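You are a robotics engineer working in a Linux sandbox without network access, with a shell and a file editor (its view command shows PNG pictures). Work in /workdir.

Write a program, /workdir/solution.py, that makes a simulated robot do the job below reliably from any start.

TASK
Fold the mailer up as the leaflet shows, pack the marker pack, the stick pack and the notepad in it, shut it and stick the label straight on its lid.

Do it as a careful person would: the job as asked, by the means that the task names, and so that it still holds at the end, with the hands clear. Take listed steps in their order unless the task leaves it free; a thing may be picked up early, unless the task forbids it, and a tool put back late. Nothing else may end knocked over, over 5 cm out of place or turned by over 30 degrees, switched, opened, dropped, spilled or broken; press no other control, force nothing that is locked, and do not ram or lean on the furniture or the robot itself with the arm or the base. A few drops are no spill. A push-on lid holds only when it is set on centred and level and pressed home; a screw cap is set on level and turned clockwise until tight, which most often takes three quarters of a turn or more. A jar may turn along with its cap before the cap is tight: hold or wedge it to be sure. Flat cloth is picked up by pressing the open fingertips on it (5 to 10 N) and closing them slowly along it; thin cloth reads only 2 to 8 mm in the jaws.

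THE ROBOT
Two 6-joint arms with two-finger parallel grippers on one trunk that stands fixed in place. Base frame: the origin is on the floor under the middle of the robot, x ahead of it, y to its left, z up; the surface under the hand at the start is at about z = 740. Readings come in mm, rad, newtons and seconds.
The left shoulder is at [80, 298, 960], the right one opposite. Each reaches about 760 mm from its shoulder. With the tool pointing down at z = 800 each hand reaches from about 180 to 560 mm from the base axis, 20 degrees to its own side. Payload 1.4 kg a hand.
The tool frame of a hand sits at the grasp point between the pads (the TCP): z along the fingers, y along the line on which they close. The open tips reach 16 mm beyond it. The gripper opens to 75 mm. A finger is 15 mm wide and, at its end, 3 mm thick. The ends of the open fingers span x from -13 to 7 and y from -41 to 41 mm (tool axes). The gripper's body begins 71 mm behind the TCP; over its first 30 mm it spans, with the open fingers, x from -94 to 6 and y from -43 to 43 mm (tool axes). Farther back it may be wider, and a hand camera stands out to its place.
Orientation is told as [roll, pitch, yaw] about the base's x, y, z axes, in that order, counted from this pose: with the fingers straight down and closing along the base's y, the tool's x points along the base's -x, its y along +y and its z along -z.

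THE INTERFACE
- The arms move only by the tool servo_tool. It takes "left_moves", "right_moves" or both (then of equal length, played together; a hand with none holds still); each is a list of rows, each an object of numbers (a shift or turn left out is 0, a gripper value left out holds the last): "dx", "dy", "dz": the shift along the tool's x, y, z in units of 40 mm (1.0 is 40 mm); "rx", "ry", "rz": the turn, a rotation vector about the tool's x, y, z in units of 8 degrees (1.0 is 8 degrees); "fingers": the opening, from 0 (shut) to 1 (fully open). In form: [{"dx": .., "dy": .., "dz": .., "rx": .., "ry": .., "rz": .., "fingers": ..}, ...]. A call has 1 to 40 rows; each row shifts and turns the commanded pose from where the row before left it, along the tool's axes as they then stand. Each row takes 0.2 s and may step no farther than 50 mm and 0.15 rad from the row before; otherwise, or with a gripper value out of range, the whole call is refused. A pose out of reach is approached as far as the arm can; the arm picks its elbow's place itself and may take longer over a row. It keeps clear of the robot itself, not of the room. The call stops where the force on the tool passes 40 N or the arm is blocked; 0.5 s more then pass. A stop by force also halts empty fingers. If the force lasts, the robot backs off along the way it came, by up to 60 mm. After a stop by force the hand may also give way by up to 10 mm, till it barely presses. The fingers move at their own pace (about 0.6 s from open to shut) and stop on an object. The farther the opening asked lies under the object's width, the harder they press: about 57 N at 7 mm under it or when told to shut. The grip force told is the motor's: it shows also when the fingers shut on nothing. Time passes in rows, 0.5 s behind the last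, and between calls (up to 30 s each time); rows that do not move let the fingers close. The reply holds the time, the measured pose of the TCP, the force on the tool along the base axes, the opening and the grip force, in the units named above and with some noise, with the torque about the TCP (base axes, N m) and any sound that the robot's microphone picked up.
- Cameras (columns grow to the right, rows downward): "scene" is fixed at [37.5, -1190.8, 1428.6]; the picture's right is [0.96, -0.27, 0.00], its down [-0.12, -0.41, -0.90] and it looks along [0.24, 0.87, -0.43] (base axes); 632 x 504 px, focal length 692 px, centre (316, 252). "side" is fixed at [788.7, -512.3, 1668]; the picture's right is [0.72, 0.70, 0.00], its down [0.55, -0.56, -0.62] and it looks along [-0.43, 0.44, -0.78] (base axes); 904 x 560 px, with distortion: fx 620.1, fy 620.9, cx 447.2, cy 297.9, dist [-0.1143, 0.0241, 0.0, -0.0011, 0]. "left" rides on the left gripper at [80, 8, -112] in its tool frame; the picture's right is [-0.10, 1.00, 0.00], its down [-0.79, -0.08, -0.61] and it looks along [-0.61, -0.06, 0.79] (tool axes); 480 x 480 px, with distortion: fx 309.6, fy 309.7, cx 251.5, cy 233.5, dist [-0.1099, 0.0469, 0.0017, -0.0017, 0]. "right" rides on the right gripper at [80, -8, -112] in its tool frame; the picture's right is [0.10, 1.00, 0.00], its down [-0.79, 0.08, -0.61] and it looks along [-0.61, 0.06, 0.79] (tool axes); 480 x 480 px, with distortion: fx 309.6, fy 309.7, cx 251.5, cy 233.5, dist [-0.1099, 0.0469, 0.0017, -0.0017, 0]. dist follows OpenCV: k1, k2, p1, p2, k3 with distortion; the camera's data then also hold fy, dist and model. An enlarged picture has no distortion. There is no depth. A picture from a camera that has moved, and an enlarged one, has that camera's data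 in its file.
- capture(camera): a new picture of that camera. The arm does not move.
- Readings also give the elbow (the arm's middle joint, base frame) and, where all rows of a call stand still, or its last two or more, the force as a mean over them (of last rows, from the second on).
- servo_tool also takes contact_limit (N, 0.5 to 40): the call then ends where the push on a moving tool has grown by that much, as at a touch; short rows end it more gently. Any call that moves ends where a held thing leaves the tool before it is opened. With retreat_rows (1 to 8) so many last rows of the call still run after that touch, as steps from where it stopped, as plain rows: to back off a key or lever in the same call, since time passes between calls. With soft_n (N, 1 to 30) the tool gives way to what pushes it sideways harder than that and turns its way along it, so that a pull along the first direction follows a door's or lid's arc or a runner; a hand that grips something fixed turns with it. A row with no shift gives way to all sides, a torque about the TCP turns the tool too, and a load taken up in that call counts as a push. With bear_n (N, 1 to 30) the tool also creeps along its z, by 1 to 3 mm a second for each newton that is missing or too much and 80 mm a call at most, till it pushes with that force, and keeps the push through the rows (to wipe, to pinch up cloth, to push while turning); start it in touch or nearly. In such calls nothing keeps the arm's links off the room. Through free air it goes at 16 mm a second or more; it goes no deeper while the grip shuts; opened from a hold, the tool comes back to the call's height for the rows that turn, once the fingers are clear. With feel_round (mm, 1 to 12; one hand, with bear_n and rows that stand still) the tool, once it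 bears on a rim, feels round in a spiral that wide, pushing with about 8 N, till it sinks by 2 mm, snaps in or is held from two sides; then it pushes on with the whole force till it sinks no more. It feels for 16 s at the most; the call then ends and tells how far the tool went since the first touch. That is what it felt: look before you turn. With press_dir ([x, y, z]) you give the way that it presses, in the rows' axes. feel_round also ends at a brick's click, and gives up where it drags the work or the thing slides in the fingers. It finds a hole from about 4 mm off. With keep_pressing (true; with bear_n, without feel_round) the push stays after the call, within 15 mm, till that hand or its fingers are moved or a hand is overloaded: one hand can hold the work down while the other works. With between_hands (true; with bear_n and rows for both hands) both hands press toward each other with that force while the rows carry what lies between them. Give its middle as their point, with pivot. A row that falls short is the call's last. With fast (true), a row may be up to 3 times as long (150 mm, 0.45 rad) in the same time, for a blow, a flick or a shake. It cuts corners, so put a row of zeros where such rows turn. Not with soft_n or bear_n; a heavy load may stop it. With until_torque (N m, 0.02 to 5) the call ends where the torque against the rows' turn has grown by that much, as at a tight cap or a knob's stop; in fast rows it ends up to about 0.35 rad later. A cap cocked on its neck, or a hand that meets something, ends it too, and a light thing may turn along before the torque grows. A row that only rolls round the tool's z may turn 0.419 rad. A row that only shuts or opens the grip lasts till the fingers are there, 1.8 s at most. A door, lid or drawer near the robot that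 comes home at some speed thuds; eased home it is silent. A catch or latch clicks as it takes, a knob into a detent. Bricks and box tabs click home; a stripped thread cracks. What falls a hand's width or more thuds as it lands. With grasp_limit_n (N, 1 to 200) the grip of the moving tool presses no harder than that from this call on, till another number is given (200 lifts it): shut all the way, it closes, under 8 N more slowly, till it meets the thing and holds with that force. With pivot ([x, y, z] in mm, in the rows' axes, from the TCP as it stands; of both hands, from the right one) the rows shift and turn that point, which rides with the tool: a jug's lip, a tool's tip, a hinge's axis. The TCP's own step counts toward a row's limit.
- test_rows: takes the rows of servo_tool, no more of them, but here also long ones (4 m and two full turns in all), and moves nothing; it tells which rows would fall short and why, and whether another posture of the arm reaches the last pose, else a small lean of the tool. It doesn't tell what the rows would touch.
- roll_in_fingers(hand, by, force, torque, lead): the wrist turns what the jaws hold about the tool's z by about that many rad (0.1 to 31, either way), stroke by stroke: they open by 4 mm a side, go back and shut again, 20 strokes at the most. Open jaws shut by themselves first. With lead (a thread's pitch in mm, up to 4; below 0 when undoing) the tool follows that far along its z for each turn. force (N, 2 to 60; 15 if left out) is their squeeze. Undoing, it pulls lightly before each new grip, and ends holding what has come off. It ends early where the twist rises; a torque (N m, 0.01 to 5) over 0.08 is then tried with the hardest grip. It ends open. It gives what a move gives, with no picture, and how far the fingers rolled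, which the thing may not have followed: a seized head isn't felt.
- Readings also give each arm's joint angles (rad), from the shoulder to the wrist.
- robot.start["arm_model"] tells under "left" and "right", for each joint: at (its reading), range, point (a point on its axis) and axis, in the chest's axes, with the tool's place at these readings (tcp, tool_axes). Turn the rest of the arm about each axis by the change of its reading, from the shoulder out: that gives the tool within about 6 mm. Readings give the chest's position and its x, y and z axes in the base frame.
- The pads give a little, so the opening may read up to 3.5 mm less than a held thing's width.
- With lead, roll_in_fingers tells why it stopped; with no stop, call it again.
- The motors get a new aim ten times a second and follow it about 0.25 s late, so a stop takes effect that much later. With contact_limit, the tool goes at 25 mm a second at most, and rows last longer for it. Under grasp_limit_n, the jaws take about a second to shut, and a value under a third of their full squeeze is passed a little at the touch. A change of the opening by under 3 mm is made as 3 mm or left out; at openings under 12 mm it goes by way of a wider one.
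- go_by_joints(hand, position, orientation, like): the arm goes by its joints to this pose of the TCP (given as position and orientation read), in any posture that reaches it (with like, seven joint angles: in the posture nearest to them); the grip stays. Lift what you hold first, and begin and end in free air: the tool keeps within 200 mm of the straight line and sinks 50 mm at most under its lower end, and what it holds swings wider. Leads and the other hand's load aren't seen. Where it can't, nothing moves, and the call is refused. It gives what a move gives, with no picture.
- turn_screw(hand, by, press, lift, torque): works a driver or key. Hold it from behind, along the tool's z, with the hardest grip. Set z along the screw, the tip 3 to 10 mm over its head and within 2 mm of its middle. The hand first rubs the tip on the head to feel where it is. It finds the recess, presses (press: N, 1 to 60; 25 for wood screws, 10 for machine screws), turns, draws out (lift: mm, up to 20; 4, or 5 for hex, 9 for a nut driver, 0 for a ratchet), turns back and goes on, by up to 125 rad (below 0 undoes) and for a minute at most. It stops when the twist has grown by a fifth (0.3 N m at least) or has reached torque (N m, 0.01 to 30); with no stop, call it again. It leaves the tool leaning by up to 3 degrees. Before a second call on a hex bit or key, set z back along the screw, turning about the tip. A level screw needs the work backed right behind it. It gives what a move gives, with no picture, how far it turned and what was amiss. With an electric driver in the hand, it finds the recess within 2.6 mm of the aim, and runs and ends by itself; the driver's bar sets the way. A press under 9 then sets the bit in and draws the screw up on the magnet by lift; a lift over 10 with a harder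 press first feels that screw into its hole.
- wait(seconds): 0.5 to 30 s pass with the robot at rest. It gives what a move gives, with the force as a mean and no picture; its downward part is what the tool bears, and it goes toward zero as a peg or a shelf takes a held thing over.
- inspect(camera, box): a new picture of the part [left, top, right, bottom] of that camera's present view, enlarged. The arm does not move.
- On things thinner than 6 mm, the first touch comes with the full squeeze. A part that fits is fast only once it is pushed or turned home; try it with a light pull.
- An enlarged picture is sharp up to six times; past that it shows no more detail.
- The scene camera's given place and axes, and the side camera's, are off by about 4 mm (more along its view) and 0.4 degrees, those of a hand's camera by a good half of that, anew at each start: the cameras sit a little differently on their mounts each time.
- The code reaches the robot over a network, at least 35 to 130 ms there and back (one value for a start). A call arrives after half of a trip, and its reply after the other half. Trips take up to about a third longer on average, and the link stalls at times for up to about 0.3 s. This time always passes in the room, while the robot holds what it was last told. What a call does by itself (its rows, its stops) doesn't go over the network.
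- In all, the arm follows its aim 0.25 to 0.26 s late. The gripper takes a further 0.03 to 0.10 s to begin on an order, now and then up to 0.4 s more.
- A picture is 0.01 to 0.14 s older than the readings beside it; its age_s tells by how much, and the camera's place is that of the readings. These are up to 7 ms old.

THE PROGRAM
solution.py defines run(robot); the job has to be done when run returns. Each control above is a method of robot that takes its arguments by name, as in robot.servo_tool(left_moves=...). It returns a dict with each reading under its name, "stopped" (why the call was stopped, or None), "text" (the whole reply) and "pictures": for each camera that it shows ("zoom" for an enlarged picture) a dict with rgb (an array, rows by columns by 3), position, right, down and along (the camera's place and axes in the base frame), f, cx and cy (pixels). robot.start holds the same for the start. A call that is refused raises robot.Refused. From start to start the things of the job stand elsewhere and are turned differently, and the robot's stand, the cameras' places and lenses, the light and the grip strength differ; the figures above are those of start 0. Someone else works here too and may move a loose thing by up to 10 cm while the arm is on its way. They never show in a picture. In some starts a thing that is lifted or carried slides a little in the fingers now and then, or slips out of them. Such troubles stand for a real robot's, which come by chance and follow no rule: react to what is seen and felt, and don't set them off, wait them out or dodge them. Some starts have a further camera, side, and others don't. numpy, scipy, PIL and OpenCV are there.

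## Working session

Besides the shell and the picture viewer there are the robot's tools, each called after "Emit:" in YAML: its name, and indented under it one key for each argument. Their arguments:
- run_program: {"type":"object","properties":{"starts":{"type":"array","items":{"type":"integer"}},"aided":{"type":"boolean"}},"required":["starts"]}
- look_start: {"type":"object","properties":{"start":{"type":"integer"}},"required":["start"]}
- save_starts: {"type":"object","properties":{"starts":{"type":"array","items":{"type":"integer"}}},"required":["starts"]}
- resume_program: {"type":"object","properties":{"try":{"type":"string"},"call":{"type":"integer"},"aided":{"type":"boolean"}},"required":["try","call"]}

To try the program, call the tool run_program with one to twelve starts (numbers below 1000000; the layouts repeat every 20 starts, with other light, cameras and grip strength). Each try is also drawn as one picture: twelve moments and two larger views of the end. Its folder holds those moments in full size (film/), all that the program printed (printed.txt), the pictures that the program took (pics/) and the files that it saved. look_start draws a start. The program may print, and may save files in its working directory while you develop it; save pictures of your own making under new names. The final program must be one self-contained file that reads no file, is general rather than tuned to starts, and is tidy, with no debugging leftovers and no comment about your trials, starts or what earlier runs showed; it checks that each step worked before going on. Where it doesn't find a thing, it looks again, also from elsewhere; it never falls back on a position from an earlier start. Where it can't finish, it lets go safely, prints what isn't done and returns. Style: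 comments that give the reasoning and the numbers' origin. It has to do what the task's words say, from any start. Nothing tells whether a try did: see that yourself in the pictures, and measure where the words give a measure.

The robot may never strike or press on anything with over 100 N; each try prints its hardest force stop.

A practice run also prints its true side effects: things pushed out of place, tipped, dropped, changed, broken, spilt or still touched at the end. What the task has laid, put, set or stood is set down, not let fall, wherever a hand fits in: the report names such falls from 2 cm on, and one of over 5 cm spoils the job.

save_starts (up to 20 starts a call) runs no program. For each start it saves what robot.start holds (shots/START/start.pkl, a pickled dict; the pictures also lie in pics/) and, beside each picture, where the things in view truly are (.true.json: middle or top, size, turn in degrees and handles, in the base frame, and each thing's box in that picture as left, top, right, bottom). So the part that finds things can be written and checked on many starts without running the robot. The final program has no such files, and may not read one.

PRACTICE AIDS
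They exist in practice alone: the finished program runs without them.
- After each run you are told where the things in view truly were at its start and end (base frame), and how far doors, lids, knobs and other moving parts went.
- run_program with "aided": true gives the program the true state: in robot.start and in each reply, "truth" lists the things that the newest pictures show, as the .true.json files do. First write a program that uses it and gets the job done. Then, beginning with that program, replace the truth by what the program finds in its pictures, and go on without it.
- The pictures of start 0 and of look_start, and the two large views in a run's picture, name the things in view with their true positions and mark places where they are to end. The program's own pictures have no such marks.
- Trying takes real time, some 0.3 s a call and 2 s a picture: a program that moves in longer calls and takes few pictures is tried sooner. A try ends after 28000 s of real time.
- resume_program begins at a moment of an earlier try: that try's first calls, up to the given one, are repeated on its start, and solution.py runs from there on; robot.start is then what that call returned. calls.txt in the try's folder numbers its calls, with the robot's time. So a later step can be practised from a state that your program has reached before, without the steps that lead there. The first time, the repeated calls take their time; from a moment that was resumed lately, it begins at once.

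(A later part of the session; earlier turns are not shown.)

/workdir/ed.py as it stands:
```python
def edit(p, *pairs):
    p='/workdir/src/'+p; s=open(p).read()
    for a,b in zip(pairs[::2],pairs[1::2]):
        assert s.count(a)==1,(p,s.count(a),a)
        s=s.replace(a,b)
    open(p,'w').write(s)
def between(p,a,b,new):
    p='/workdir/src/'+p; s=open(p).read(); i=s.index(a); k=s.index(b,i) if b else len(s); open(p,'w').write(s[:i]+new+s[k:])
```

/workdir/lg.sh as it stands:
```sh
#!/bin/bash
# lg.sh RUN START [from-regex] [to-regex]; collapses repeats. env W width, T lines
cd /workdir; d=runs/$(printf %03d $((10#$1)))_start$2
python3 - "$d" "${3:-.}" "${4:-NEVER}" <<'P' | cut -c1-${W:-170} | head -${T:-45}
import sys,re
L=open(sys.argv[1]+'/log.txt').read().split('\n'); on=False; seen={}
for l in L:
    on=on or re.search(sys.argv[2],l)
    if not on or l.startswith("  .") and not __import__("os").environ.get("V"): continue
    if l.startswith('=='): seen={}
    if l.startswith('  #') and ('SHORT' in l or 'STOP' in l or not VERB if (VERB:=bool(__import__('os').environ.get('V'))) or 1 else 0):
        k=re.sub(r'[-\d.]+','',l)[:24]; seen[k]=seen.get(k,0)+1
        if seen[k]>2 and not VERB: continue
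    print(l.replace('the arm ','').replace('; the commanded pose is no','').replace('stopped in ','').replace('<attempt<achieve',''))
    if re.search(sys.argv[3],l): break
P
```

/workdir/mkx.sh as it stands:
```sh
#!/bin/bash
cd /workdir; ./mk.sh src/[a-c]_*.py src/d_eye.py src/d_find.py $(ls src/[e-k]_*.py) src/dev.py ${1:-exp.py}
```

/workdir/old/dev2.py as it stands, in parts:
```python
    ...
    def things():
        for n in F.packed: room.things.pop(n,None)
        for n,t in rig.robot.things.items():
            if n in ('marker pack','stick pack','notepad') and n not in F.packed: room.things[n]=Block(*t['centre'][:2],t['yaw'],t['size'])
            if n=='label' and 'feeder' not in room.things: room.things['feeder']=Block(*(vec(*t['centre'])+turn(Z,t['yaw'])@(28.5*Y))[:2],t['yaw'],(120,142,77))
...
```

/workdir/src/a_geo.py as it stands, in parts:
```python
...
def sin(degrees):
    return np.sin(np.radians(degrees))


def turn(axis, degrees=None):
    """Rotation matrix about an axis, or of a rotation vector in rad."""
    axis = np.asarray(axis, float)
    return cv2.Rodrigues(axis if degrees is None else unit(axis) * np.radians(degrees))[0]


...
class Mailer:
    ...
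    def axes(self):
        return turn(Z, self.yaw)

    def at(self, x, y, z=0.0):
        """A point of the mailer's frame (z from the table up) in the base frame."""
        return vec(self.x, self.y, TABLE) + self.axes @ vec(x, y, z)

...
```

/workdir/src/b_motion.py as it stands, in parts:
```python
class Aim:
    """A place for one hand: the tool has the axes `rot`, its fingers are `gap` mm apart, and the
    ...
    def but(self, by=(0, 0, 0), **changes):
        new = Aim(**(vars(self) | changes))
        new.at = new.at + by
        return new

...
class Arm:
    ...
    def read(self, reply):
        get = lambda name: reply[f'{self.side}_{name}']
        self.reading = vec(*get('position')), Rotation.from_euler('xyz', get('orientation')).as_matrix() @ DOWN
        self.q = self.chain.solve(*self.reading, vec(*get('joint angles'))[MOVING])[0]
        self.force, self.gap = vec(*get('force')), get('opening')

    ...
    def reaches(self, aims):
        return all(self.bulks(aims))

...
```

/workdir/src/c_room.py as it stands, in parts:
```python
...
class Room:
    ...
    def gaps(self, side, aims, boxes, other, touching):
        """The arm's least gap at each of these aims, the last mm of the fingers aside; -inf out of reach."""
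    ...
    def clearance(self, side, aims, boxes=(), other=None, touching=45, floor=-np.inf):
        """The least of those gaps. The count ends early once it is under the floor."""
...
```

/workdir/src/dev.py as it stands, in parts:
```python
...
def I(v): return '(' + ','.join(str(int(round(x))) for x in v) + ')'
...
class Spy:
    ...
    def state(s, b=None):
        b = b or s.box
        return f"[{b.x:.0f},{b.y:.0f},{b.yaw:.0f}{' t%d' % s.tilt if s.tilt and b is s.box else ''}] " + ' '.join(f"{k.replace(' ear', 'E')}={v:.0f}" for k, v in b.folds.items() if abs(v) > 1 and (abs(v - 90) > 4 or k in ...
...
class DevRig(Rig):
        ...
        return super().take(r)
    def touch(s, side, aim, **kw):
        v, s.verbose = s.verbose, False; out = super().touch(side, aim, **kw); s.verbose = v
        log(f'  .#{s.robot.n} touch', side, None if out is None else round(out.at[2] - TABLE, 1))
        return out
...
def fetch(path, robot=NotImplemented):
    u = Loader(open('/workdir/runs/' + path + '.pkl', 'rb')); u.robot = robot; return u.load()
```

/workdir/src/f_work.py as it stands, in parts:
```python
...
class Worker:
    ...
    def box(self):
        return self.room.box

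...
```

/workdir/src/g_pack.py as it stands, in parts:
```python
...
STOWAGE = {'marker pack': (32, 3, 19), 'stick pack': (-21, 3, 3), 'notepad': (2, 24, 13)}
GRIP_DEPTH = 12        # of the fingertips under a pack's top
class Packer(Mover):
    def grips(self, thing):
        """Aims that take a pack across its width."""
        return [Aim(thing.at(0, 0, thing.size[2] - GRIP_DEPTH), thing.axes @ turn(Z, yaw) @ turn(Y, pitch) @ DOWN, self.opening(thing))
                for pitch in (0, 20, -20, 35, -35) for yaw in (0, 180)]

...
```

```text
truly, at the start (base frame, mm): mailer middle [345.0, 61.0, 741.0], turned -98.0 degrees; marker pack middle [533.0, 319.0, 750.0], turned -98.0 degrees; mailer inside top [349.0, 60.0, 743.0], turned -98.0 degrees; stick pack middle [509.0, 485.0, 750.0], turned -46.0 degrees; notepad middle [327.0, 407.0, 749.0], turned -45.0 degrees; label middle [284.0, -310.0, 815.0], turned -97.0 degrees; mailer right front ear middle [234.0, -54.0, 741.0], turned to -0.0 degrees (shut 90.0, open 0.0); mailer right outer wall middle [327.0, -74.0, 741.0], turned to 0.0 degrees (shut 90.0, open 0.0); mailer right wall top middle [323.0, -110.0, 741.0], turned to 0.0 degrees (shut 90.0, open 0.0); mailer front wall middle [250.0, 73.0, 741.0], turned to 0.0 degrees (shut 90.0, open 0.0); mailer right inner wall middle [318.0, -145.0, 741.0], turned to 0.0 degrees (shut 90.0, open 0.0); mailer right back ear middle [423.0, -80.0, 741.0], turned to 0.0 degrees (shut 90.0, open 0.0); mailer back wall middle [441.0, 48.0, 741.0], turned to -0.0 degrees (shut 90.0, open 0.0); mailer left front ear middle [268.0, 201.0, 741.0], turned to -0.0 degrees (shut 90.0, open 0.0); mailer left outer wall middle [363.0, 195.0, 741.0], turned to 0.0 degrees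 (shut 90.0, open 0.0); mailer right lid wing middle [521.0, -80.0, 741.0], turned to 0.0 degrees (shut 90.0, open 0.0)
truly, at the end (base frame, mm): mailer middle [428.0, 70.0, 741.0], turned -68.0 degrees; marker pack middle [533.0, 319.0, 750.0], turned -98.0 degrees; mailer inside top [432.0, 72.0, 743.0], turned -68.0 degrees; stick pack middle [509.0, 485.0, 750.0], turned -46.0 degrees; notepad middle [327.0, 407.0, 749.0], turned -45.0 degrees; label middle [284.0, -310.0, 815.0], turned -97.0 degrees; mailer left lid wing middle [447.0, 203.0, 870.0], turned to -1.4 degrees (shut 90.0, open 0.0); label feeder middle [324.0, -315.0, 777.0], turned -97.0 degrees; mailer left back ear middle [423.0, 176.0, 773.0], turned to 89.6 degrees (shut 90.0, open 0.0); leaflet middle [712.0, 409.0, 873.0], turned -98.0 degrees; mailer left wall top middle [390.0, 163.0, 807.0], turned to 90.1 degrees (shut 90.0, open 0.0); mailer left outer wall middle [389.0, 166.0, 774.0], turned to 89.6 degrees (shut 90.0, open 0.0); mailer left inner wall middle [392.0, 159.0, 774.0], turned to 89.3 degrees (shut 90.0, open 0.0); mailer back wall middle [488.0, 94.0, 774.0], turned to 89.2 degrees (shut 90.0, open 0.0); mailer lid middle [490.0, 95.0, 869.0], turned to -1.0 degrees (shut 90.0, open 0.0); mailer left front ear middle [358.0, 150.0, 773.0], turned to 89.6 degrees (shut 90.0, open 0.0)
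truly, parts that move: mailer right front ear turns from 90 (shut) to 0 (open) degrees: -0 at the start, -48 to 158.8 on the way, 89.6 at the end; mailer right outer wall turns from 90 (shut) to 0 (open) degrees: 0 at the start, 0 to 90.5 on the way, 89.6 at the end; mailer right wall top turns from 90 (shut) to 0 (open) degrees: 0 at the start, -0.2 to 92.2 on the way, 91.9 at the end; mailer front wall turns from 90 (shut) to 0 (open) degrees: 0 at the start, 0 to 151.9 on the way, 89.9 at the end; mailer right inner wall turns from 90 (shut) to 0 (open) degrees: 0 at the start, 0 to 129.8 on the way, 87.5 at the end; mailer right back ear turns from 90 (shut) to 0 (open) degrees: 0 at the start, 0 to 156.6 on the way, 89.6 at the end; mailer back wall turns from 90 (shut) to 0 (open) degrees: -0 at the start, -0 to 89.3 on the way, 89.2 at the end; mailer left front ear turns from 90 (shut) to 0 (open) degrees: -0 at the start, -48 to 157.6 on the way, 89.6 at the end

start 37: the program ran to its end; ended at 173 s after 114 calls; force stops 0; side effects: none; picture: runs/095_start37/film.png
truly, at the start (base frame, mm): mailer middle [371.0, 85.0, 741.0], turned -163.0 degrees; marker pack middle [402.0, 383.0, 750.0], turned 83.0 degrees; mailer inside top [372.0, 81.0, 743.0], turned -163.0 degrees; stick pack middle [519.0, 501.0, 750.0], turned -72.0 degrees; notepad middle [234.0, 285.0, 749.0], turned 57.0 degrees; label middle [289.0, -285.0, 815.0], turned -99.0 degrees; label feeder middle [329.0, -292.0, 777.0], turned -99.0 degrees; mailer front wall middle [343.0, 177.0, 741.0], turned to 0.0 degrees (shut 90.0, open 0.0); mailer right front ear middle [220.0, 139.0, 741.0], turned to -0.0 degrees (shut 90.0, open 0.0); mailer left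 front ear middle [466.0, 214.0, 741.0], turned to -0.0 degrees (shut 90.0, open 0.0); mailer tuck flap middle [454.0, -185.0, 741.0], turned to -0.0 degrees (shut 90.0, open 0.0); mailer right lid wing middle [316.0, -133.0, 741.0], turned to 0.0 degrees (shut 90.0, open 0.0); mailer right outer wall middle [241.0, 45.0, 741.0], turned to -0.0 degrees (shut 90.0, open 0.0); mailer lid middle [427.0, -98.0, 741.0], turned to 0.0 degrees (shut 90.0, open 0.0); mailer left outer wall middle [501.0, 125.0, 741.0], turned to 0.0 degrees (shut 90.0, open 0.0); mailer left wall top middle [535.0, 135.0, 741.0], turned to 0.0 degrees (shut 90.0, open 0.0)
truly, at the end (base frame, mm): mailer middle [371.0, 85.0, 741.0], turned -163.0 degrees; marker pack middle [402.0, 383.0, 750.0], turned 83.0 degrees; mailer inside top [372.0, 81.0, 743.0], turned -163.0 degrees; stick pack middle [519.0, 501.0, 750.0], turned -72.0 degrees; notepad middle [234.0, 285.0, 749.0], turned 57.0 degrees; label middle [289.0, -285.0, 815.0], turned -99.0 degrees; mailer right front ear middle [220.0, 139.0, 741.0], turned to -0.0 degrees (shut 90.0, open 0.0); mailer front wall middle [343.0, 177.0, 741.0], turned to 0.0 degrees (shut 90.0, open 0.0); label feeder middle [329.0, -292.0, 777.0], turned -99.0 degrees; mailer right outer wall middle [241.0, 45.0, 741.0], turned to -0.0 degrees (shut 90.0, open 0.0); mailer left front ear middle [466.0, 214.0, 741.0], turned to -0.0 degrees (shut 90.0, open 0.0); mailer right lid wing middle [316.0, -133.0, 741.0], turned to 0.0 degrees (shut 90.0, open 0.0); mailer tuck flap middle [454.0, -185.0, 741.0], turned to -0.0 degrees (shut 90.0, open 0.0); mailer left outer wall middle [501.0, 125.0, 741.0], turned to 0.0 degrees (shut 90.0, open 0.0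); mailer lid middle [427.0, -98.0, 741.0], turned to 0.0 degrees (shut 90.0, open 0.0); mailer right back ear middle [276.0, -44.0, 741.0], turned to 0.0 degrees (shut 90.0, open 0.0)
truly, parts that move: mailer front wall turns from 90 (shut) to 0 (open) degrees: 0 at the start, 0 to 0 on the way, 0 at the end; mailer right front ear turns from 90 (shut) to 0 (open) degrees: -0 at the start, -0 to -0 on the way, -0 at the end; mailer left front ear turns from 90 (shut) to 0 (open) degrees: -0 at the start, -0 to -0 on the way, -0 at the end; mailer tuck flap turns from 90 (shut) to 0 (open) degrees: -0 at the start, -0 to -0 on the way, -0 at the end; mailer right lid wing turns from 90 (shut) to 0 (open) degrees: 0 at the start, 0 to 0 on the way, 0 at the end; mailer right outer wall turns from 90 (shut) to 0 (open) degrees: -0 at the start, -0 to -0 on the way, -0 at the end; mailer lid turns from 90 (shut) to 0 (open) degrees: 0 at the start, 0 to 0 on the way, 0 at the end; mailer left outer wall turns from 90 (shut) to 0 (open) degrees: 0 at the start, 0 to 0 on the way, 0 at the end

start 20: the program ran to its end; ended at 171 s after 114 calls; force stops 0; side effects: none; picture: runs/095_start20/film.png
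truly, at the start (base frame, mm): mailer middle [355.0, 52.0, 741.0], turned -175.0 degrees; marker pack middle [563.0, 260.0, 750.0], turned -115.0 degrees; mailer inside top [355.0, 48.0, 743.0], turned -175.0 degrees; stick pack middle [463.0, 258.0, 750.0], turned 108.0 degrees; notepad middle [357.0, 299.0, 749.0], turned -25.0 degrees; label middle [359.0, -420.0, 815.0], turned -77.0 degrees; mailer right back ear middle [234.0, -54.0, 741.0], turned to 0.0 degrees (shut 90.0, open 0.0); mailer right outer wall middle [219.0, 41.0, 741.0], turned to -0.0 degrees (shut 90.0, open 0.0); mailer front wall middle [346.0, 148.0, 741.0], turned to 0.0 degrees (shut 90.0, open 0.0); mailer back wall middle [363.0, -44.0, 741.0], turned to -0.0 degrees (shut 90.0, open 0.0); mailer right lid wing middle [255.0, -150.0, 741.0], turned to 0.0 degrees (shut 90.0, open 0.0); mailer right wall top middle [183.0, 38.0, 741.0], turned to -0.0 degrees (shut 90.0, open 0.0); mailer right inner wall middle [148.0, 35.0, 741.0], turned to -0.0 degrees (shut 90.0, open 0.0); mailer right front ear middle [218.0, 136.0, 741.0], turned to -0.0 degrees (shut 90.0, open 0.0); mailer lid middle [371.0, -139.0, 741.0], turned to 0.0 degrees (shut 90.0, open 0.0); mailer left front ear middle [475.0, 158.0, 741.0], turned to -0.0 degrees (shut 90.0, open 0.0)
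truly, at the end (base frame, mm): mailer middle [355.0, 52.0, 741.0], turned -175.0 degrees; marker pack middle [563.0, 260.0, 750.0], turned -115.0 degrees; mailer inside top [355.0, 48.0, 743.0], turned -175.0 degrees; stick pack middle [463.0, 258.0, 750.0], turned 108.0 degrees; notepad middle [379.0, 347.0, 749.0], turned -25.0 degrees; label middle [359.0, -420.0, 815.0], turned -77.0 degrees; mailer front wall middle [346.0, 148.0, 741.0], turned to 0.0 degrees (shut 90.0, open 0.0); mailer left front ear middle [475.0, 158.0, 741.0], turned to -0.0 degrees (shut 90.0, open 0.0); label feeder middle [398.0, -411.0, 777.0], turned -77.0 degrees; mailer right front ear middle [218.0, 136.0, 741.0], turned to -0.0 degrees (shut 90.0, open 0.0); mailer tuck flap middle [379.0, -230.0, 741.0], turned to -0.0 degrees (shut 90.0, open 0.0); mailer left outer wall middle [490.0, 64.0, 741.0], turned to 0.0 degrees (shut 90.0, open 0.0); mailer right lid wing middle [255.0, -150.0, 741.0], turned to 0.0 degrees (shut 90.0, open 0.0); mailer lid middle [371.0, -139.0, 741.0], turned to 0.0 degrees (shut 90.0, open 0.0); mailer left wall top middle [526.0, 67.0, 741.0], turned to 0.0 degrees (shut 90.0, open 0.0); mailer right outer wall middle [219.0, 41.0, 741.0], turned to -0.0 degrees (shut 90.0, open 0.0)
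truly, parts that move: mailer right back ear turns from 90 (shut) to 0 (open) degrees: 0 at the start, 0 to 0 on the way, 0 at the end; mailer right outer wall turns from 90 (shut) to 0 (open) degrees: -0 at the start, -0 to -0 on the way, -0 at the end; mailer front wall turns from 90 (shut) to 0 (open) degrees: 0 at the start, 0 to 0 on the way, 0 at the end; mailer back wall turns from 90 (shut) to 0 (open) degrees: -0 at the start, -0 to -0 on the way, -0 at the end; mailer right lid wing turns from 90 (shut) to 0 (open) degrees: 0 at the start, 0 to 0 on the way, 0 at the end; mailer right wall top turns from 90 (shut) to 0 (open) degrees: -0 at the start, -0 to -0 on the way, -0 at the end; mailer right inner wall turns from 90 (shut) to 0 (open) degrees: -0 at the start, -0 to -0 on the way, -0 at the end; mailer right front ear turns from 90 (shut) to 0 (open) degrees: -0 at the start, -0 to -0 on the way, -0 at the end

start 25: the program ran to its end; ended at 174 s after 111 calls; force stops 0; side effects: none; picture: runs/095_start25/film.png
truly, at the start (base frame, mm): mailer middle [448.0, 91.0, 741.0], turned -113.0 degrees; marker pack middle [561.0, 557.0, 750.0], turned 20.0 degrees; mailer inside top [452.0, 90.0, 743.0], turned -113.0 degrees; stick pack middle [541.0, 455.0, 750.0], turned 9.0 degrees; notepad middle [684.0, 229.0, 749.0], turned -54.0 degrees; label middle [489.0, -236.0, 815.0], turned -95.0 degrees; mailer right front ear middle [310.0, 11.0, 741.0], turned to -0.0 degrees (shut 90.0, open 0.0); mailer right wall top middle [380.0, -67.0, 741.0], turned to 0.0 degrees (shut 90.0, open 0.0); mailer right outer wall middle [394.0, -34.0, 741.0], turned to 0.0 degrees (shut 90.0, open 0.0); mailer right inner wall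 middle [366.0, -99.0, 741.0], turned to 0.0 degrees (shut 90.0, open 0.0); mailer front wall middle [360.0, 129.0, 741.0], turned to 0.0 degrees (shut 90.0, open 0.0); mailer right back ear middle [485.0, -65.0, 741.0], turned to 0.0 degrees (shut 90.0, open 0.0); mailer back wall middle [537.0, 53.0, 741.0], turned to -0.0 degrees (shut 90.0, open 0.0); mailer left front ear middle [412.0, 247.0, 741.0], turned to -0.0 degrees (shut 90.0, open 0.0); mailer right lid wing middle [579.0, -92.0, 741.0], turned to 0.0 degrees (shut 90.0, open 0.0); mailer left outer wall middle [502.0, 216.0, 741.0], turned to 0.0 degrees (shut 90.0, open 0.0)
truly, at the end (base frame, mm): mailer middle [448.0, 91.0, 741.0], turned -113.0 degrees; marker pack middle [561.0, 557.0, 750.0], turned 20.0 degrees; mailer inside top [452.0, 90.0, 743.0], turned -113.0 degrees; stick pack middle [541.0, 455.0, 750.0], turned 9.0 degrees; notepad middle [684.0, 229.0, 749.0], turned -54.0 degrees; label middle [489.0, -236.0, 815.0], turned -95.0 degrees; mailer left back ear middle [587.0, 172.0, 741.0], turned to 0.0 degrees (shut 90.0, open 0.0); mailer left lid wing middle [671.0, 122.0, 741.0], turned to 0.0 degrees (shut 90.0, open 0.0); mailer left inner wall middle [531.0, 281.0, 741.0], turned to 0.0 degrees (shut 90.0, open 0.0); mailer left wall top middle [517.0, 249.0, 741.0], turned to 0.0 degrees (shut 90.0, open 0.0); mailer left outer wall middle [502.0, 216.0, 741.0], turned to 0.0 degrees (shut 90.0, open 0.0); mailer back wall middle [537.0, 53.0, 741.0], turned to -0.0 degrees (shut 90.0, open 0.0); mailer lid middle [624.0, 15.0, 741.0], turned to -0.0 degrees (shut 90.0, open 0.0); mailer left front ear middle [412.0, 247.0, 741.0], turned to -0.0 degrees (shut 90.0, open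 0.0); mailer tuck flap middle [708.0, -21.0, 741.0], turned to -0.0 degrees (shut 90.0, open 0.0); label feeder middle [529.0, -239.0, 777.0], turned -95.0 degrees
truly, parts that move: mailer right front ear turns from 90 (shut) to 0 (open) degrees: -0 at the start, -0 to -0 on the way, -0 at the end; mailer right wall top turns from 90 (shut) to 0 (open) degrees: 0 at the start, 0 to 0 on the way, 0 at the end; mailer right outer wall turns from 90 (shut) to 0 (open) degrees: 0 at the start, 0 to 0 on the way, 0 at the end; mailer right inner wall turns from 90 (shut) to 0 (open) degrees: 0 at the start, 0 to 0 on the way, 0 at the end; mailer front wall turns from 90 (shut) to 0 (open) degrees: 0 at the start, 0 to 0 on the way, 0 at the end; mailer right back ear turns from 90 (shut) to 0 (open) degrees: 0 at the start, 0 to 0 on the way, 0 at the end; mailer back wall turns from 90 (shut) to 0 (open) degrees: -0 at the start, -0 to -0 on the way, -0 at the end; mailer left front ear turns from 90 (shut) to 0 (open) degrees: -0 at the start, -0 to -0 on the way, -0 at the end

start 33: the program ran to its end; ended at 176 s after 114 calls; force stops 0; side effects: none; picture: runs/095_start33/film.png
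truly, at the start (base frame, mm): mailer middle [494.0, -181.0, 741.0], turned -3.0 degrees; marker pack middle [583.0, 262.0, 750.0], turned -63.0 degrees; mailer inside top [494.0, -177.0, 743.0], turned -3.0 degrees; stick pack middle [366.0, 160.0, 750.0], turned 176.0 degrees; notepad middle [261.0, 206.0, 749.0], turned -70.0 degrees; label middle [515.0, -412.0, 815.0], turned -113.0 degrees; mailer left inner wall middle [287.0, -172.0, 741.0], turned to 0.0 degrees (shut 90.0, open 0.0); mailer left wall top middle [322.0, -173.0, 741.0], turned to 0.0 degrees (shut 90.0, open 0.0); mailer left outer wall middle [358.0, -175.0, 741.0], turned to 0.0 degrees (shut 90.0, open 0.0); mailer left back ear middle [370.0, -80.0, 741.0], turned to 0.0 degrees (shut 90.0, open 0.0); mailer left front ear middle [361.0, -270.0, 741.0], turned to -0.0 degrees (shut 90.0, open 0.0); mailer left lid wing middle [386.0, 17.0, 741.0], turned to 0.0 degrees (shut 90.0, open 0.0); mailer back wall middle [498.0, -84.0, 741.0], turned to -0.0 degrees (shut 90.0, open 0.0); mailer front wall middle [489.0, -277.0, 741.0], turned to 0.0 degrees (shut 90.0, open 0.0); mailer lid middle [502.0, 10.0, 741.0], turned to 0.0 degrees (shut 90.0, open 0.0); mailer tuck flap middle [507.0, 101.0, 741.0], turned to -0.0 degrees (shut 90.0, open 0.0)
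truly, at the end (base frame, mm): mailer middle [494.0, -181.0, 741.0], turned -3.0 degrees; marker pack middle [583.0, 262.0, 750.0], turned -63.0 degrees; mailer inside top [494.0, -177.0, 743.0], turned -3.0 degrees; stick pack middle [366.0, 160.0, 750.0], turned 176.0 degrees; notepad middle [261.0, 206.0, 749.0], turned -70.0 degrees; label middle [515.0, -412.0, 815.0], turned -113.0 degrees; mailer left front ear middle [361.0, -270.0, 741.0], turned to -0.0 degrees (shut 90.0, open 0.0); mailer left lid wing middle [386.0, 17.0, 741.0], turned to 0.0 degrees (shut 90.0, open 0.0); mailer left inner wall middle [287.0, -172.0, 741.0], turned to 0.0 degrees (shut 90.0, open 0.0); mailer left wall top middle [322.0, -173.0, 741.0], turned to 0.0 degrees (shut 90.0, open 0.0); mailer left outer wall middle [358.0, -175.0, 741.0], turned to 0.0 degrees (shut 90.0, open 0.0); mailer tuck flap middle [507.0, 101.0, 741.0], turned to -0.0 degrees (shut 90.0, open 0.0); mailer front wall middle [489.0, -277.0, 741.0], turned to 0.0 degrees (shut 90.0, open 0.0); mailer left back ear middle [370.0, -80.0, 741.0], turned to 0.0 degrees (shut 90.0, open 0.0); mailer lid middle [502.0, 10.0, 741.0], turned to 0.0 degrees (shut 90.0, open 0.0); label feeder middle [552.0, -428.0, 777.0], turned -113.0 degrees
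truly, parts that move: mailer left inner wall turns from 90 (shut) to 0 (open) degrees: 0 at the start, 0 to 0 on the way, 0 at the end; mailer left wall top turns from 90 (shut) to 0 (open) degrees: 0 at the start, 0 to 0 on the way, 0 at the end; mailer left outer wall turns from 90 (shut) to 0 (open) degrees: 0 at the start, 0 to 0 on the way, 0 at the end; mailer left back ear turns from 90 (shut) to 0 (open) degrees: 0 at the start, 0 to 0 on the way, 0 at the end; mailer left front ear turns from 90 (shut) to 0 (open) degrees: -0 at the start, -0 to -0 on the way, -0 at the end; mailer left lid wing turns from 90 (shut) to 0 (open) degrees: 0 at the start, 0 to 0 on the way, 0 at the end; mailer back wall turns from 90 (shut) to 0 (open) degrees: -0 at the start, -0 to -0 on the way, -0 at the end; mailer front wall turns from 90 (shut) to 0 (open) degrees: 0 at the start, 0 to 0 on the way, 0 at the end

start 34: the program ran to its end; ended at 874 s after 484 calls; force stops 0; side effects: none; picture: runs/095_start34/film.png
truly, at the start (base frame, mm): mailer middle [448.0, 75.0, 741.0], turned -79.0 degrees; marker pack middle [699.0, 331.0, 750.0], turned -55.0 degrees; mailer inside top [451.0, 76.0, 743.0], turned -79.0 degrees; stick pack middle [575.0, 340.0, 750.0], turned -163.0 degrees; notepad middle [391.0, 382.0, 749.0], turned -98.0 degrees; label middle [639.0, -242.0, 815.0], turned -122.0 degrees; mailer left inner wall middle [408.0, 278.0, 741.0], turned to 0.0 degrees (shut 90.0, open 0.0); mailer left wall top middle [414.0, 244.0, 741.0], turned to 0.0 degrees (shut 90.0, open 0.0); mailer right front ear middle [379.0, -69.0, 741.0], turned to -0.0 degrees (shut 90.0, open 0.0); mailer left outer wall middle [421.0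, 209.0, 741.0], turned to 0.0 degrees (shut 90.0, open 0.0); mailer left front ear middle [329.0, 183.0, 741.0], turned to -0.0 degrees (shut 90.0, open 0.0); mailer front wall middle [353.0, 57.0, 741.0], turned to 0.0 degrees (shut 90.0, open 0.0); mailer left back ear middle [516.0, 220.0, 741.0], turned to 0.0 degrees (shut 90.0, open 0.0); mailer right outer wall middle [474.0, -58.0, 741.0], turned to 0.0 degrees (shut 90.0, open 0.0); mailer right wall top middle [481.0, -93.0, 741.0], turned to 0.0 degrees (shut 90.0, open 0.0); mailer right inner wall middle [488.0, -128.0, 741.0], turned to 0.0 degrees (shut 90.0, open 0.0)
truly, at the end (base frame, mm): mailer middle [418.0, 31.0, 741.0], turned -93.0 degrees; marker pack middle [699.0, 331.0, 750.0], turned -55.0 degrees; mailer inside top [422.0, 31.0, 743.0], turned -93.0 degrees; stick pack middle [575.0, 340.0, 750.0], turned -163.0 degrees; notepad middle [391.0, 382.0, 749.0], turned -98.0 degrees; label middle [639.0, -242.0, 815.0], turned -122.0 degrees; mailer right lid wing middle [478.0, -88.0, 870.0], turned to 0.1 degrees (shut 90.0, open 0.0); mailer right wall top middle [413.0, -69.0, 806.0], turned to 93.7 degrees (shut 90.0, open 0.0); mailer tuck flap middle [486.0, 28.0, 960.0], turned to -0.0 degrees (shut 90.0, open 0.0); mailer lid middle [483.0, 28.0, 869.0], turned to -0.9 degrees (shut 90.0, open 0.0); mailer right back ear middle [448.0, -71.0, 773.0], turned to 89.6 degrees (shut 90.0, open 0.0); mailer right outer wall middle [413.0, -72.0, 774.0], turned to 89.6 degrees (shut 90.0, open 0.0); mailer right inner wall middle [413.0, -65.0, 774.0], turned to 85.7 degrees (shut 90.0, open 0.0); mailer right front ear middle [377.0, -67.0, 773.0], turned to 89.6 degrees (shut 90.0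, open 0.0); leaflet middle [908.0, 431.0, 873.0], turned -86.0 degrees; mailer back wall middle [482.0, 28.0, 774.0], turned to 89.7 degrees (shut 90.0, open 0.0)
truly, parts that move: mailer left inner wall turns from 90 (shut) to 0 (open) degrees: 0 at the start, 0 to 128.7 on the way, 90.7 at the end; mailer left wall top turns from 90 (shut) to 0 (open) degrees: 0 at the start, -0.1 to 89.5 on the way, 88.7 at the end; mailer right front ear turns from 90 (shut) to 0 (open) degrees: -0 at the start, -37.9 to 156.9 on the way, 89.6 at the end; mailer left outer wall turns from 90 (shut) to 0 (open) degrees: 0 at the start, 0 to 90.5 on the way, 89.6 at the end; mailer left front ear turns from 90 (shut) to 0 (open) degrees: -0 at the start, -37.9 to 157 on the way, 89.6 at the end; mailer front wall turns from 90 (shut) to 0 (open) degrees: 0 at the start, -0.1 to 149.4 on the way, 89.3 at the end; mailer left back ear turns from 90 (shut) to 0 (open) degrees: 0 at the start, 0 to 155.3 on the way, 89.6 at the end; mailer right outer wall turns from 90 (shut) to 0 (open) degrees: 0 at the start, 0 to 90.5 on the way, 89.6 at the end
```

```bash
cd /workdir; for s in 21 26 31 34; do echo "--- $s"; tail -n 7 runs/095_start$s/log.txt | cut -c1-200; done
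```

```text
--- 21
       ~~~~~~~~~~^^^^^^^^^^^^^^^^^^^^^^^^^^^^^^^^^^^^^^^^^^^^^^^^^^^^^^^^^^^^^^^^^^^^^^^^^^^^^^^^^^^^^^^^^^^^^^^^^^^^^^^^^^^^^^^^^^^^^^^^^^^^^
                                             for yaw in (0, 180)]):
                                             ^^^^^^^^^^^^^^^^^^^^^
  File "solution.py", line 1841, in carry
    floor = rig.touch(side, grip.but(4 * Z), 24)
TypeError: DevRig.touch() takes 3 positional arguments but 4 were given

--- 26
    ~~~~~~~^^^^^^^^
  File "solution.py", line 1906, in attempt
    carried = self.carry(name, places)
  File "solution.py", line 1841, in carry
    floor = rig.touch(side, grip.but(4 * Z), 24)
TypeError: DevRig.touch() takes 3 positional arguments but 4 were given

--- 31
  File "solution.py", line 1821, in over_pack
    self.nudge(side, name)
    ~~~~~~~~~~^^^^^^^^^^^^
  File "solution.py", line 1801, in nudge
    floor = self.rig.touch(side, start.but(12 * Z), 24)
TypeError: DevRig.touch() takes 3 positional arguments but 4 were given

--- 34
  File "solution.py", line 1821, in over_pack
    self.nudge(side, name)
    ~~~~~~~~~~^^^^^^^^^^^^
  File "solution.py", line 1801, in nudge
    floor = self.rig.touch(side, start.but(12 * Z), 24)
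TypeError: DevRig.touch() takes 3 positional arguments but 4 were given
```

```bash
cd /workdir && python3 - <<'E'
exec(open('ed.py').read())
edit('dev.py', "def touch(s, side, aim, **kw):", "def touch(s, side, aim, *a, **kw):", "super().touch(side, aim, **kw)", "super().touch(side, aim, *a, **kw)")
E
./mkx.sh; cat vis.py; T=70 W=150 ./lg.sh 95 31
```

```text
built
import glob,types
OFFLINE=True
for f in sorted(glob.glob('/workdir/src/[a-c]_*.py'))+['/workdir/src/d_eye.py','/workdir/src/d_find.py']+sorted(glob.glob('/workdir/src/[e-k]_*.py'))+['/workdir/src/dev.py']: exec(compile(open(f).read(),f,'exec'))
def bgr(v,size=480):
    im=v.rgb[:,:,::-1].copy(); im[v.hidden>0,0]=np.minimum(255,im[v.hidden>0,0].astype(int)+60)
    k=size/im.shape[1]; return cv2.resize(im,None,fx=k,fy=k,interpolation=cv2.INTER_AREA if k<1 else cv2.INTER_CUBIC),k
def dots(im,k,pix,col,r=14):
    for p in pix: cv2.circle(im,tuple(int(x*16) for x in (p+.5)*k-.5),r,col,-1,cv2.LINE_AA,4)
def draw(v,thing=None,reach=3,size=480,text=''):
    im,k=bgr(v,size)
    if thing is not None:
        s=Solid(thing); i,l,w,f=v.match(s,reach)[:4]; pix=v.project(s.place(i,l))
        dots(im,k,pix[np.isnan(f)],(0,0,255)); dots(im,k,pix[abs(f)<1.5],(255,255,255)); dots(im,k,pix[abs(f)>=1.5],(255,0,255))
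    out=np.zeros((size,size,3),np.uint8); out[:min(size,im.shape[0])]=im[:size]; cv2.putText(out,text,(3,14),0,.5,(0,255,255),1); return out
def sheet(ims,cols,name='v/a.png'):
    ims=ims+[ims[0]*0]*(-len(ims)%cols); cv2.imwrite('/workdir/'+name,np.vstack([np.hstack(ims[i:i+cols]) for i in range(0,len(ims),cols)]))
def runs(n): return sorted([d.split('/')[-1] for d in glob.glob(f'/workdir/runs/{n:03d}_*')],key=lambda d:int(d.split('start')[1]))
== survey done, call 110, 158s real, cpu 17, clock 169
 #118 look4 [345,61,-98] e(-1,0)+0.4 sh0.90 
 #135 look4 [381,29,-90] e(-1,-1)+0.4 sh0.91 
== lay done, call 135, 201s real, cpu 24, clock 210
 #152 look4 [401,30,-89] e(0,-1)-0.5 sh0.88 
 #172 look3 [403,31,-90] e(0,0)-0.4 sh0.86 front=5-0
 #182 look4 [403,31,-90] e(0,-1)-0.5 sh0.91 front=5-0 frontE-=0+0 frontE+=0+0
 #203 look3 [406,31,-92] e(0,0)+0.4 sh0.88 front=16-0
 #220 look4 [406,31,-92] e(-1,0)+0.4 sh0.87 front=90+1 frontE-=-24-0 frontE+=-24-1
== front done, call 220, 378s real, cpu 37, clock 390
 #242 look4 [406,31,-92] e(-1,0)+0.4 sh0.90 frontE-=90+1 front=90+1
== fe- done, call 242, 449s real, cpu 43, clock 442
 #266 look4 [404,31,-92] e(-1,0)-0.1 sh0.89 frontE+=90+1 front=90+1
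== fe+ done, call 266, 524s real, cpu 49, clock 505
 #283 look4 [355,28,-90] e(-1,1)+0.4 sh0.93 
 #304 look3 [355,28,-90] e(-2,-1)+0.3 sh0.89 backE-=10+0
 #318 look4 [355,28,-90] e(-1,1)+0.4 sh0.91 backE-=94+0
== be- done, call 318, 622s real, cpu 59, clock 607
 #338 look3 [355,28,-90] e(0,0)+0.4 sh0.87 backE+=12+0
 #351 look4 [355,28,-90] e(0,1)+0.4 sh0.91 backE+=93+1
== be+ done, call 351, 693s real, cpu 66, clock 673
 #371 look3 [355,27,-90] e(-1,0)+0.4 sh0.89 outer-=0+0 top-=10-1 inner-=17+0
 #388 look4 [355,27,-90] e(0,0)+0.4 sh0.92 outer-=21+0 top-=20-9 inner-=22+13
== sf- done, call 388, 770s real, cpu 72, clock 748
 #405 look4 [422,29,-89] e(0,0)-0.2 sh0.88 top-=20-10 inner-=22+12
 #425 look3 [422,29,-89] e(1,0)-0.0 sh0.82 outer+=0+1 top+=2+5 inner+=20-5 top-=20-10 inner-=22+12
 #442 look4 [422,29,-89] e(1,-1)-0.1 sh0.85 outer+=20+0 top+=4+3 inner+=39-1 top-=20-10 inner-=22+11
== sf+ done, call 442, 874s real, cpu 81, clock 851
 #453 look3 [418,27,-90] e(0,0)+0.3 sh0.89 back=22+0 backE-=94+0 backE+=90-0 top-=20-10 inner-=22+11
 #465 look3 [410,26,-89] e(1,0)+0.4 sh0.89 back=48-0 backE-=90-2 backE+=90+2 top-=20-10 inner-=22+11
 #477 look3 [414,26,-90] e(0,0)+0.2 sh0.87 back=83+0 backE-=90+3 backE+=89+0 top-=20-10 inner-=22+12
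 #492 look3 [420,26,-92] e(-1,-1)-0.1 sh0.88 back=89-1 backE-=91-2 backE+=89+5 top-=20-10 inner-=22+12
 #502 look3 [428,63,-70 t1] e(-1,1)-0.3 sh0.72 back=89-2 backE+=89+4 backE-=80+10 top-=20-9 inner-=22+14
 #534 look4 [431,70,-70] e(0,1)-0.1 sh0.84 back=89-1 front=90+0 backE-=79+8 top-=20-11 inner-=22+13
 #587 look4 [428,70,-68] e(-2,1)+0.2 sh0.86 lid=-1-1
== walls done, call 587, 1258s real, cpu 102, clock 1082
CRASH lution.py", line 2477, in see_through
    step()
    ~~~~^^
  File "solution.py", line 1915, in pack
    self.achieve(f'pack the {name}', lambda: name not in self.room.things, attempt)
    ~~~~~~~~~~~~^^^^^^^^^^^^^^^^^^^^^^^^^^^^^^^^^^^^^^^^^^^^^^^^^^^^^^^^^^^^^^^^^^^
  File "solution.py", line 1537, in achieve
    attempt(failed)
    ~~~~~~~^^^^^^^^
  File "solution.py", line 1906, in attempt
    carried = self.carry(name, places)
  File "solution.py", line 1836, in carry
    arm, (grip, place) = rig.arms[side], self.over_pack(side, name, places)
                                         ~~~~~~~~~~~~~~^^^^^^^^^^^^^^^^^^^^
  File "solution.py", line 1821, in over_pack
    self.nudge(side, name)
    ~~~~~~~~~~^^^^^^^^^^^^
  File "solution.py", line 1801, in nudge
    floor = self.rig.touch(side, start.but(12 * Z), 24)
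TypeError: DevRig.touch() takes 3 positional arguments but 4 were given
```

```bash
cd /workdir && cat > k5.py <<'E'
exec(open('vis.py').read())
for r in ('095_start31','095_start34','095_start26'):
    rig,room,eyes,spy=fetch(r+'/cp_walls'); P=Packer(rig,room,eyes); name='marker pack'
    print(r,spy.state(room.box),{k:I((t.x,t.y,t.yaw)) for k,t in room.things.items()})
    thing=room.things.pop(name)
    gs=P.grips(thing); print('grips',[round(room.clearance('left',[g,g.but(70*Z)],[room.box])) if rig.arms['left'].reaches([g,g.but(70*Z)]) else None for g in gs])
    y,z,lean=STOWAGE[name]; box=room.box; (length,width,height)=thing.size
    for grip in gs:
        pl=[Aim(box.at(0, y, z + height - GRIP_DEPTH + abs(sin(lean)) * width / 2), box.axes @ turn(X, lean) @ turn(Z, yaw) @ thing.axes.T @ grip.rot,width + 7, box=box) for yaw in (0, 180)]
        print([[round(max(-99,g)) for g in room.gaps('left',[p,p.but(90*Z)],[box],None,45)] for p in pl],end='; ')
    print()
E
python3 k5.py
```

```text
095_start31 [428,72,-68] lid=-2 {'feeder': '(313,-313,263)', 'marker pack': '(534,320,82)', 'stick pack': '(510,488,131)', 'notepad': '(328,408,135)'}
grips [-12, -17, -7, -3, -12, -12, None, -18, -12, None]
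[[6, 10], [-99, -99]]; [[-99, -99], [6, 10]]; [[-14, -99], [-99, -99]]; [[-99, -99], [-14, -99]]; [[6, 10], [-99, -99]]; [[-99, -99], [6, 10]]; [[-99, -99], [-99, -99]]; [[-99, -99], [-99, -99]]; [[4, 8], [-99, -99]]; [[-99, -99], [4, 8]]; 
095_start34 [420,34,-93] lid=-1 {'feeder': '(665,-254,240)', 'marker pack': '(703,335,128)', 'stick pack': '(577,342,18)', 'notepad': '(395,385,81)'}
grips [None, None, None, None, None, None, None, None, None, None]
[[6, 8], [-99, -99]]; [[-99, -99], [6, 8]]; [[-14, 1], [-14, 1]]; [[-14, 1], [-14, 1]]; [[6, 8], [-99, -99]]; [[-99, -99], [6, 8]]; [[-99, -99], [-16, -9]]; [[-16, -9], [-99, -99]]; [[4, 6], [-99, -99]]; [[-99, -99], [4, 6]]; 
095_start26 [432,32,-79] lid=-2 {'feeder': '(294,-358,290)', 'marker pack': '(366,362,172)', 'stick pack': '(522,385,72)', 'notepad': '(350,490,119)'}
grips [None, 45, None, 28, None, 43, None, None, None, 37]
[[6, 10], [-99, -99]]; [[-99, -99], [6, 10]]; [[-99, -99], [-99, -99]]; [[-99, -99], [-99, -99]]; [[6, 9], [-99, -99]]; [[-99, -99], [6, 9]]; [[-99, -99], [-99, -99]]; [[-99, -99], [-99, -99]]; [[4, 7], [-99, -99]]; [[-99, -99], [4, 7]]; 
```

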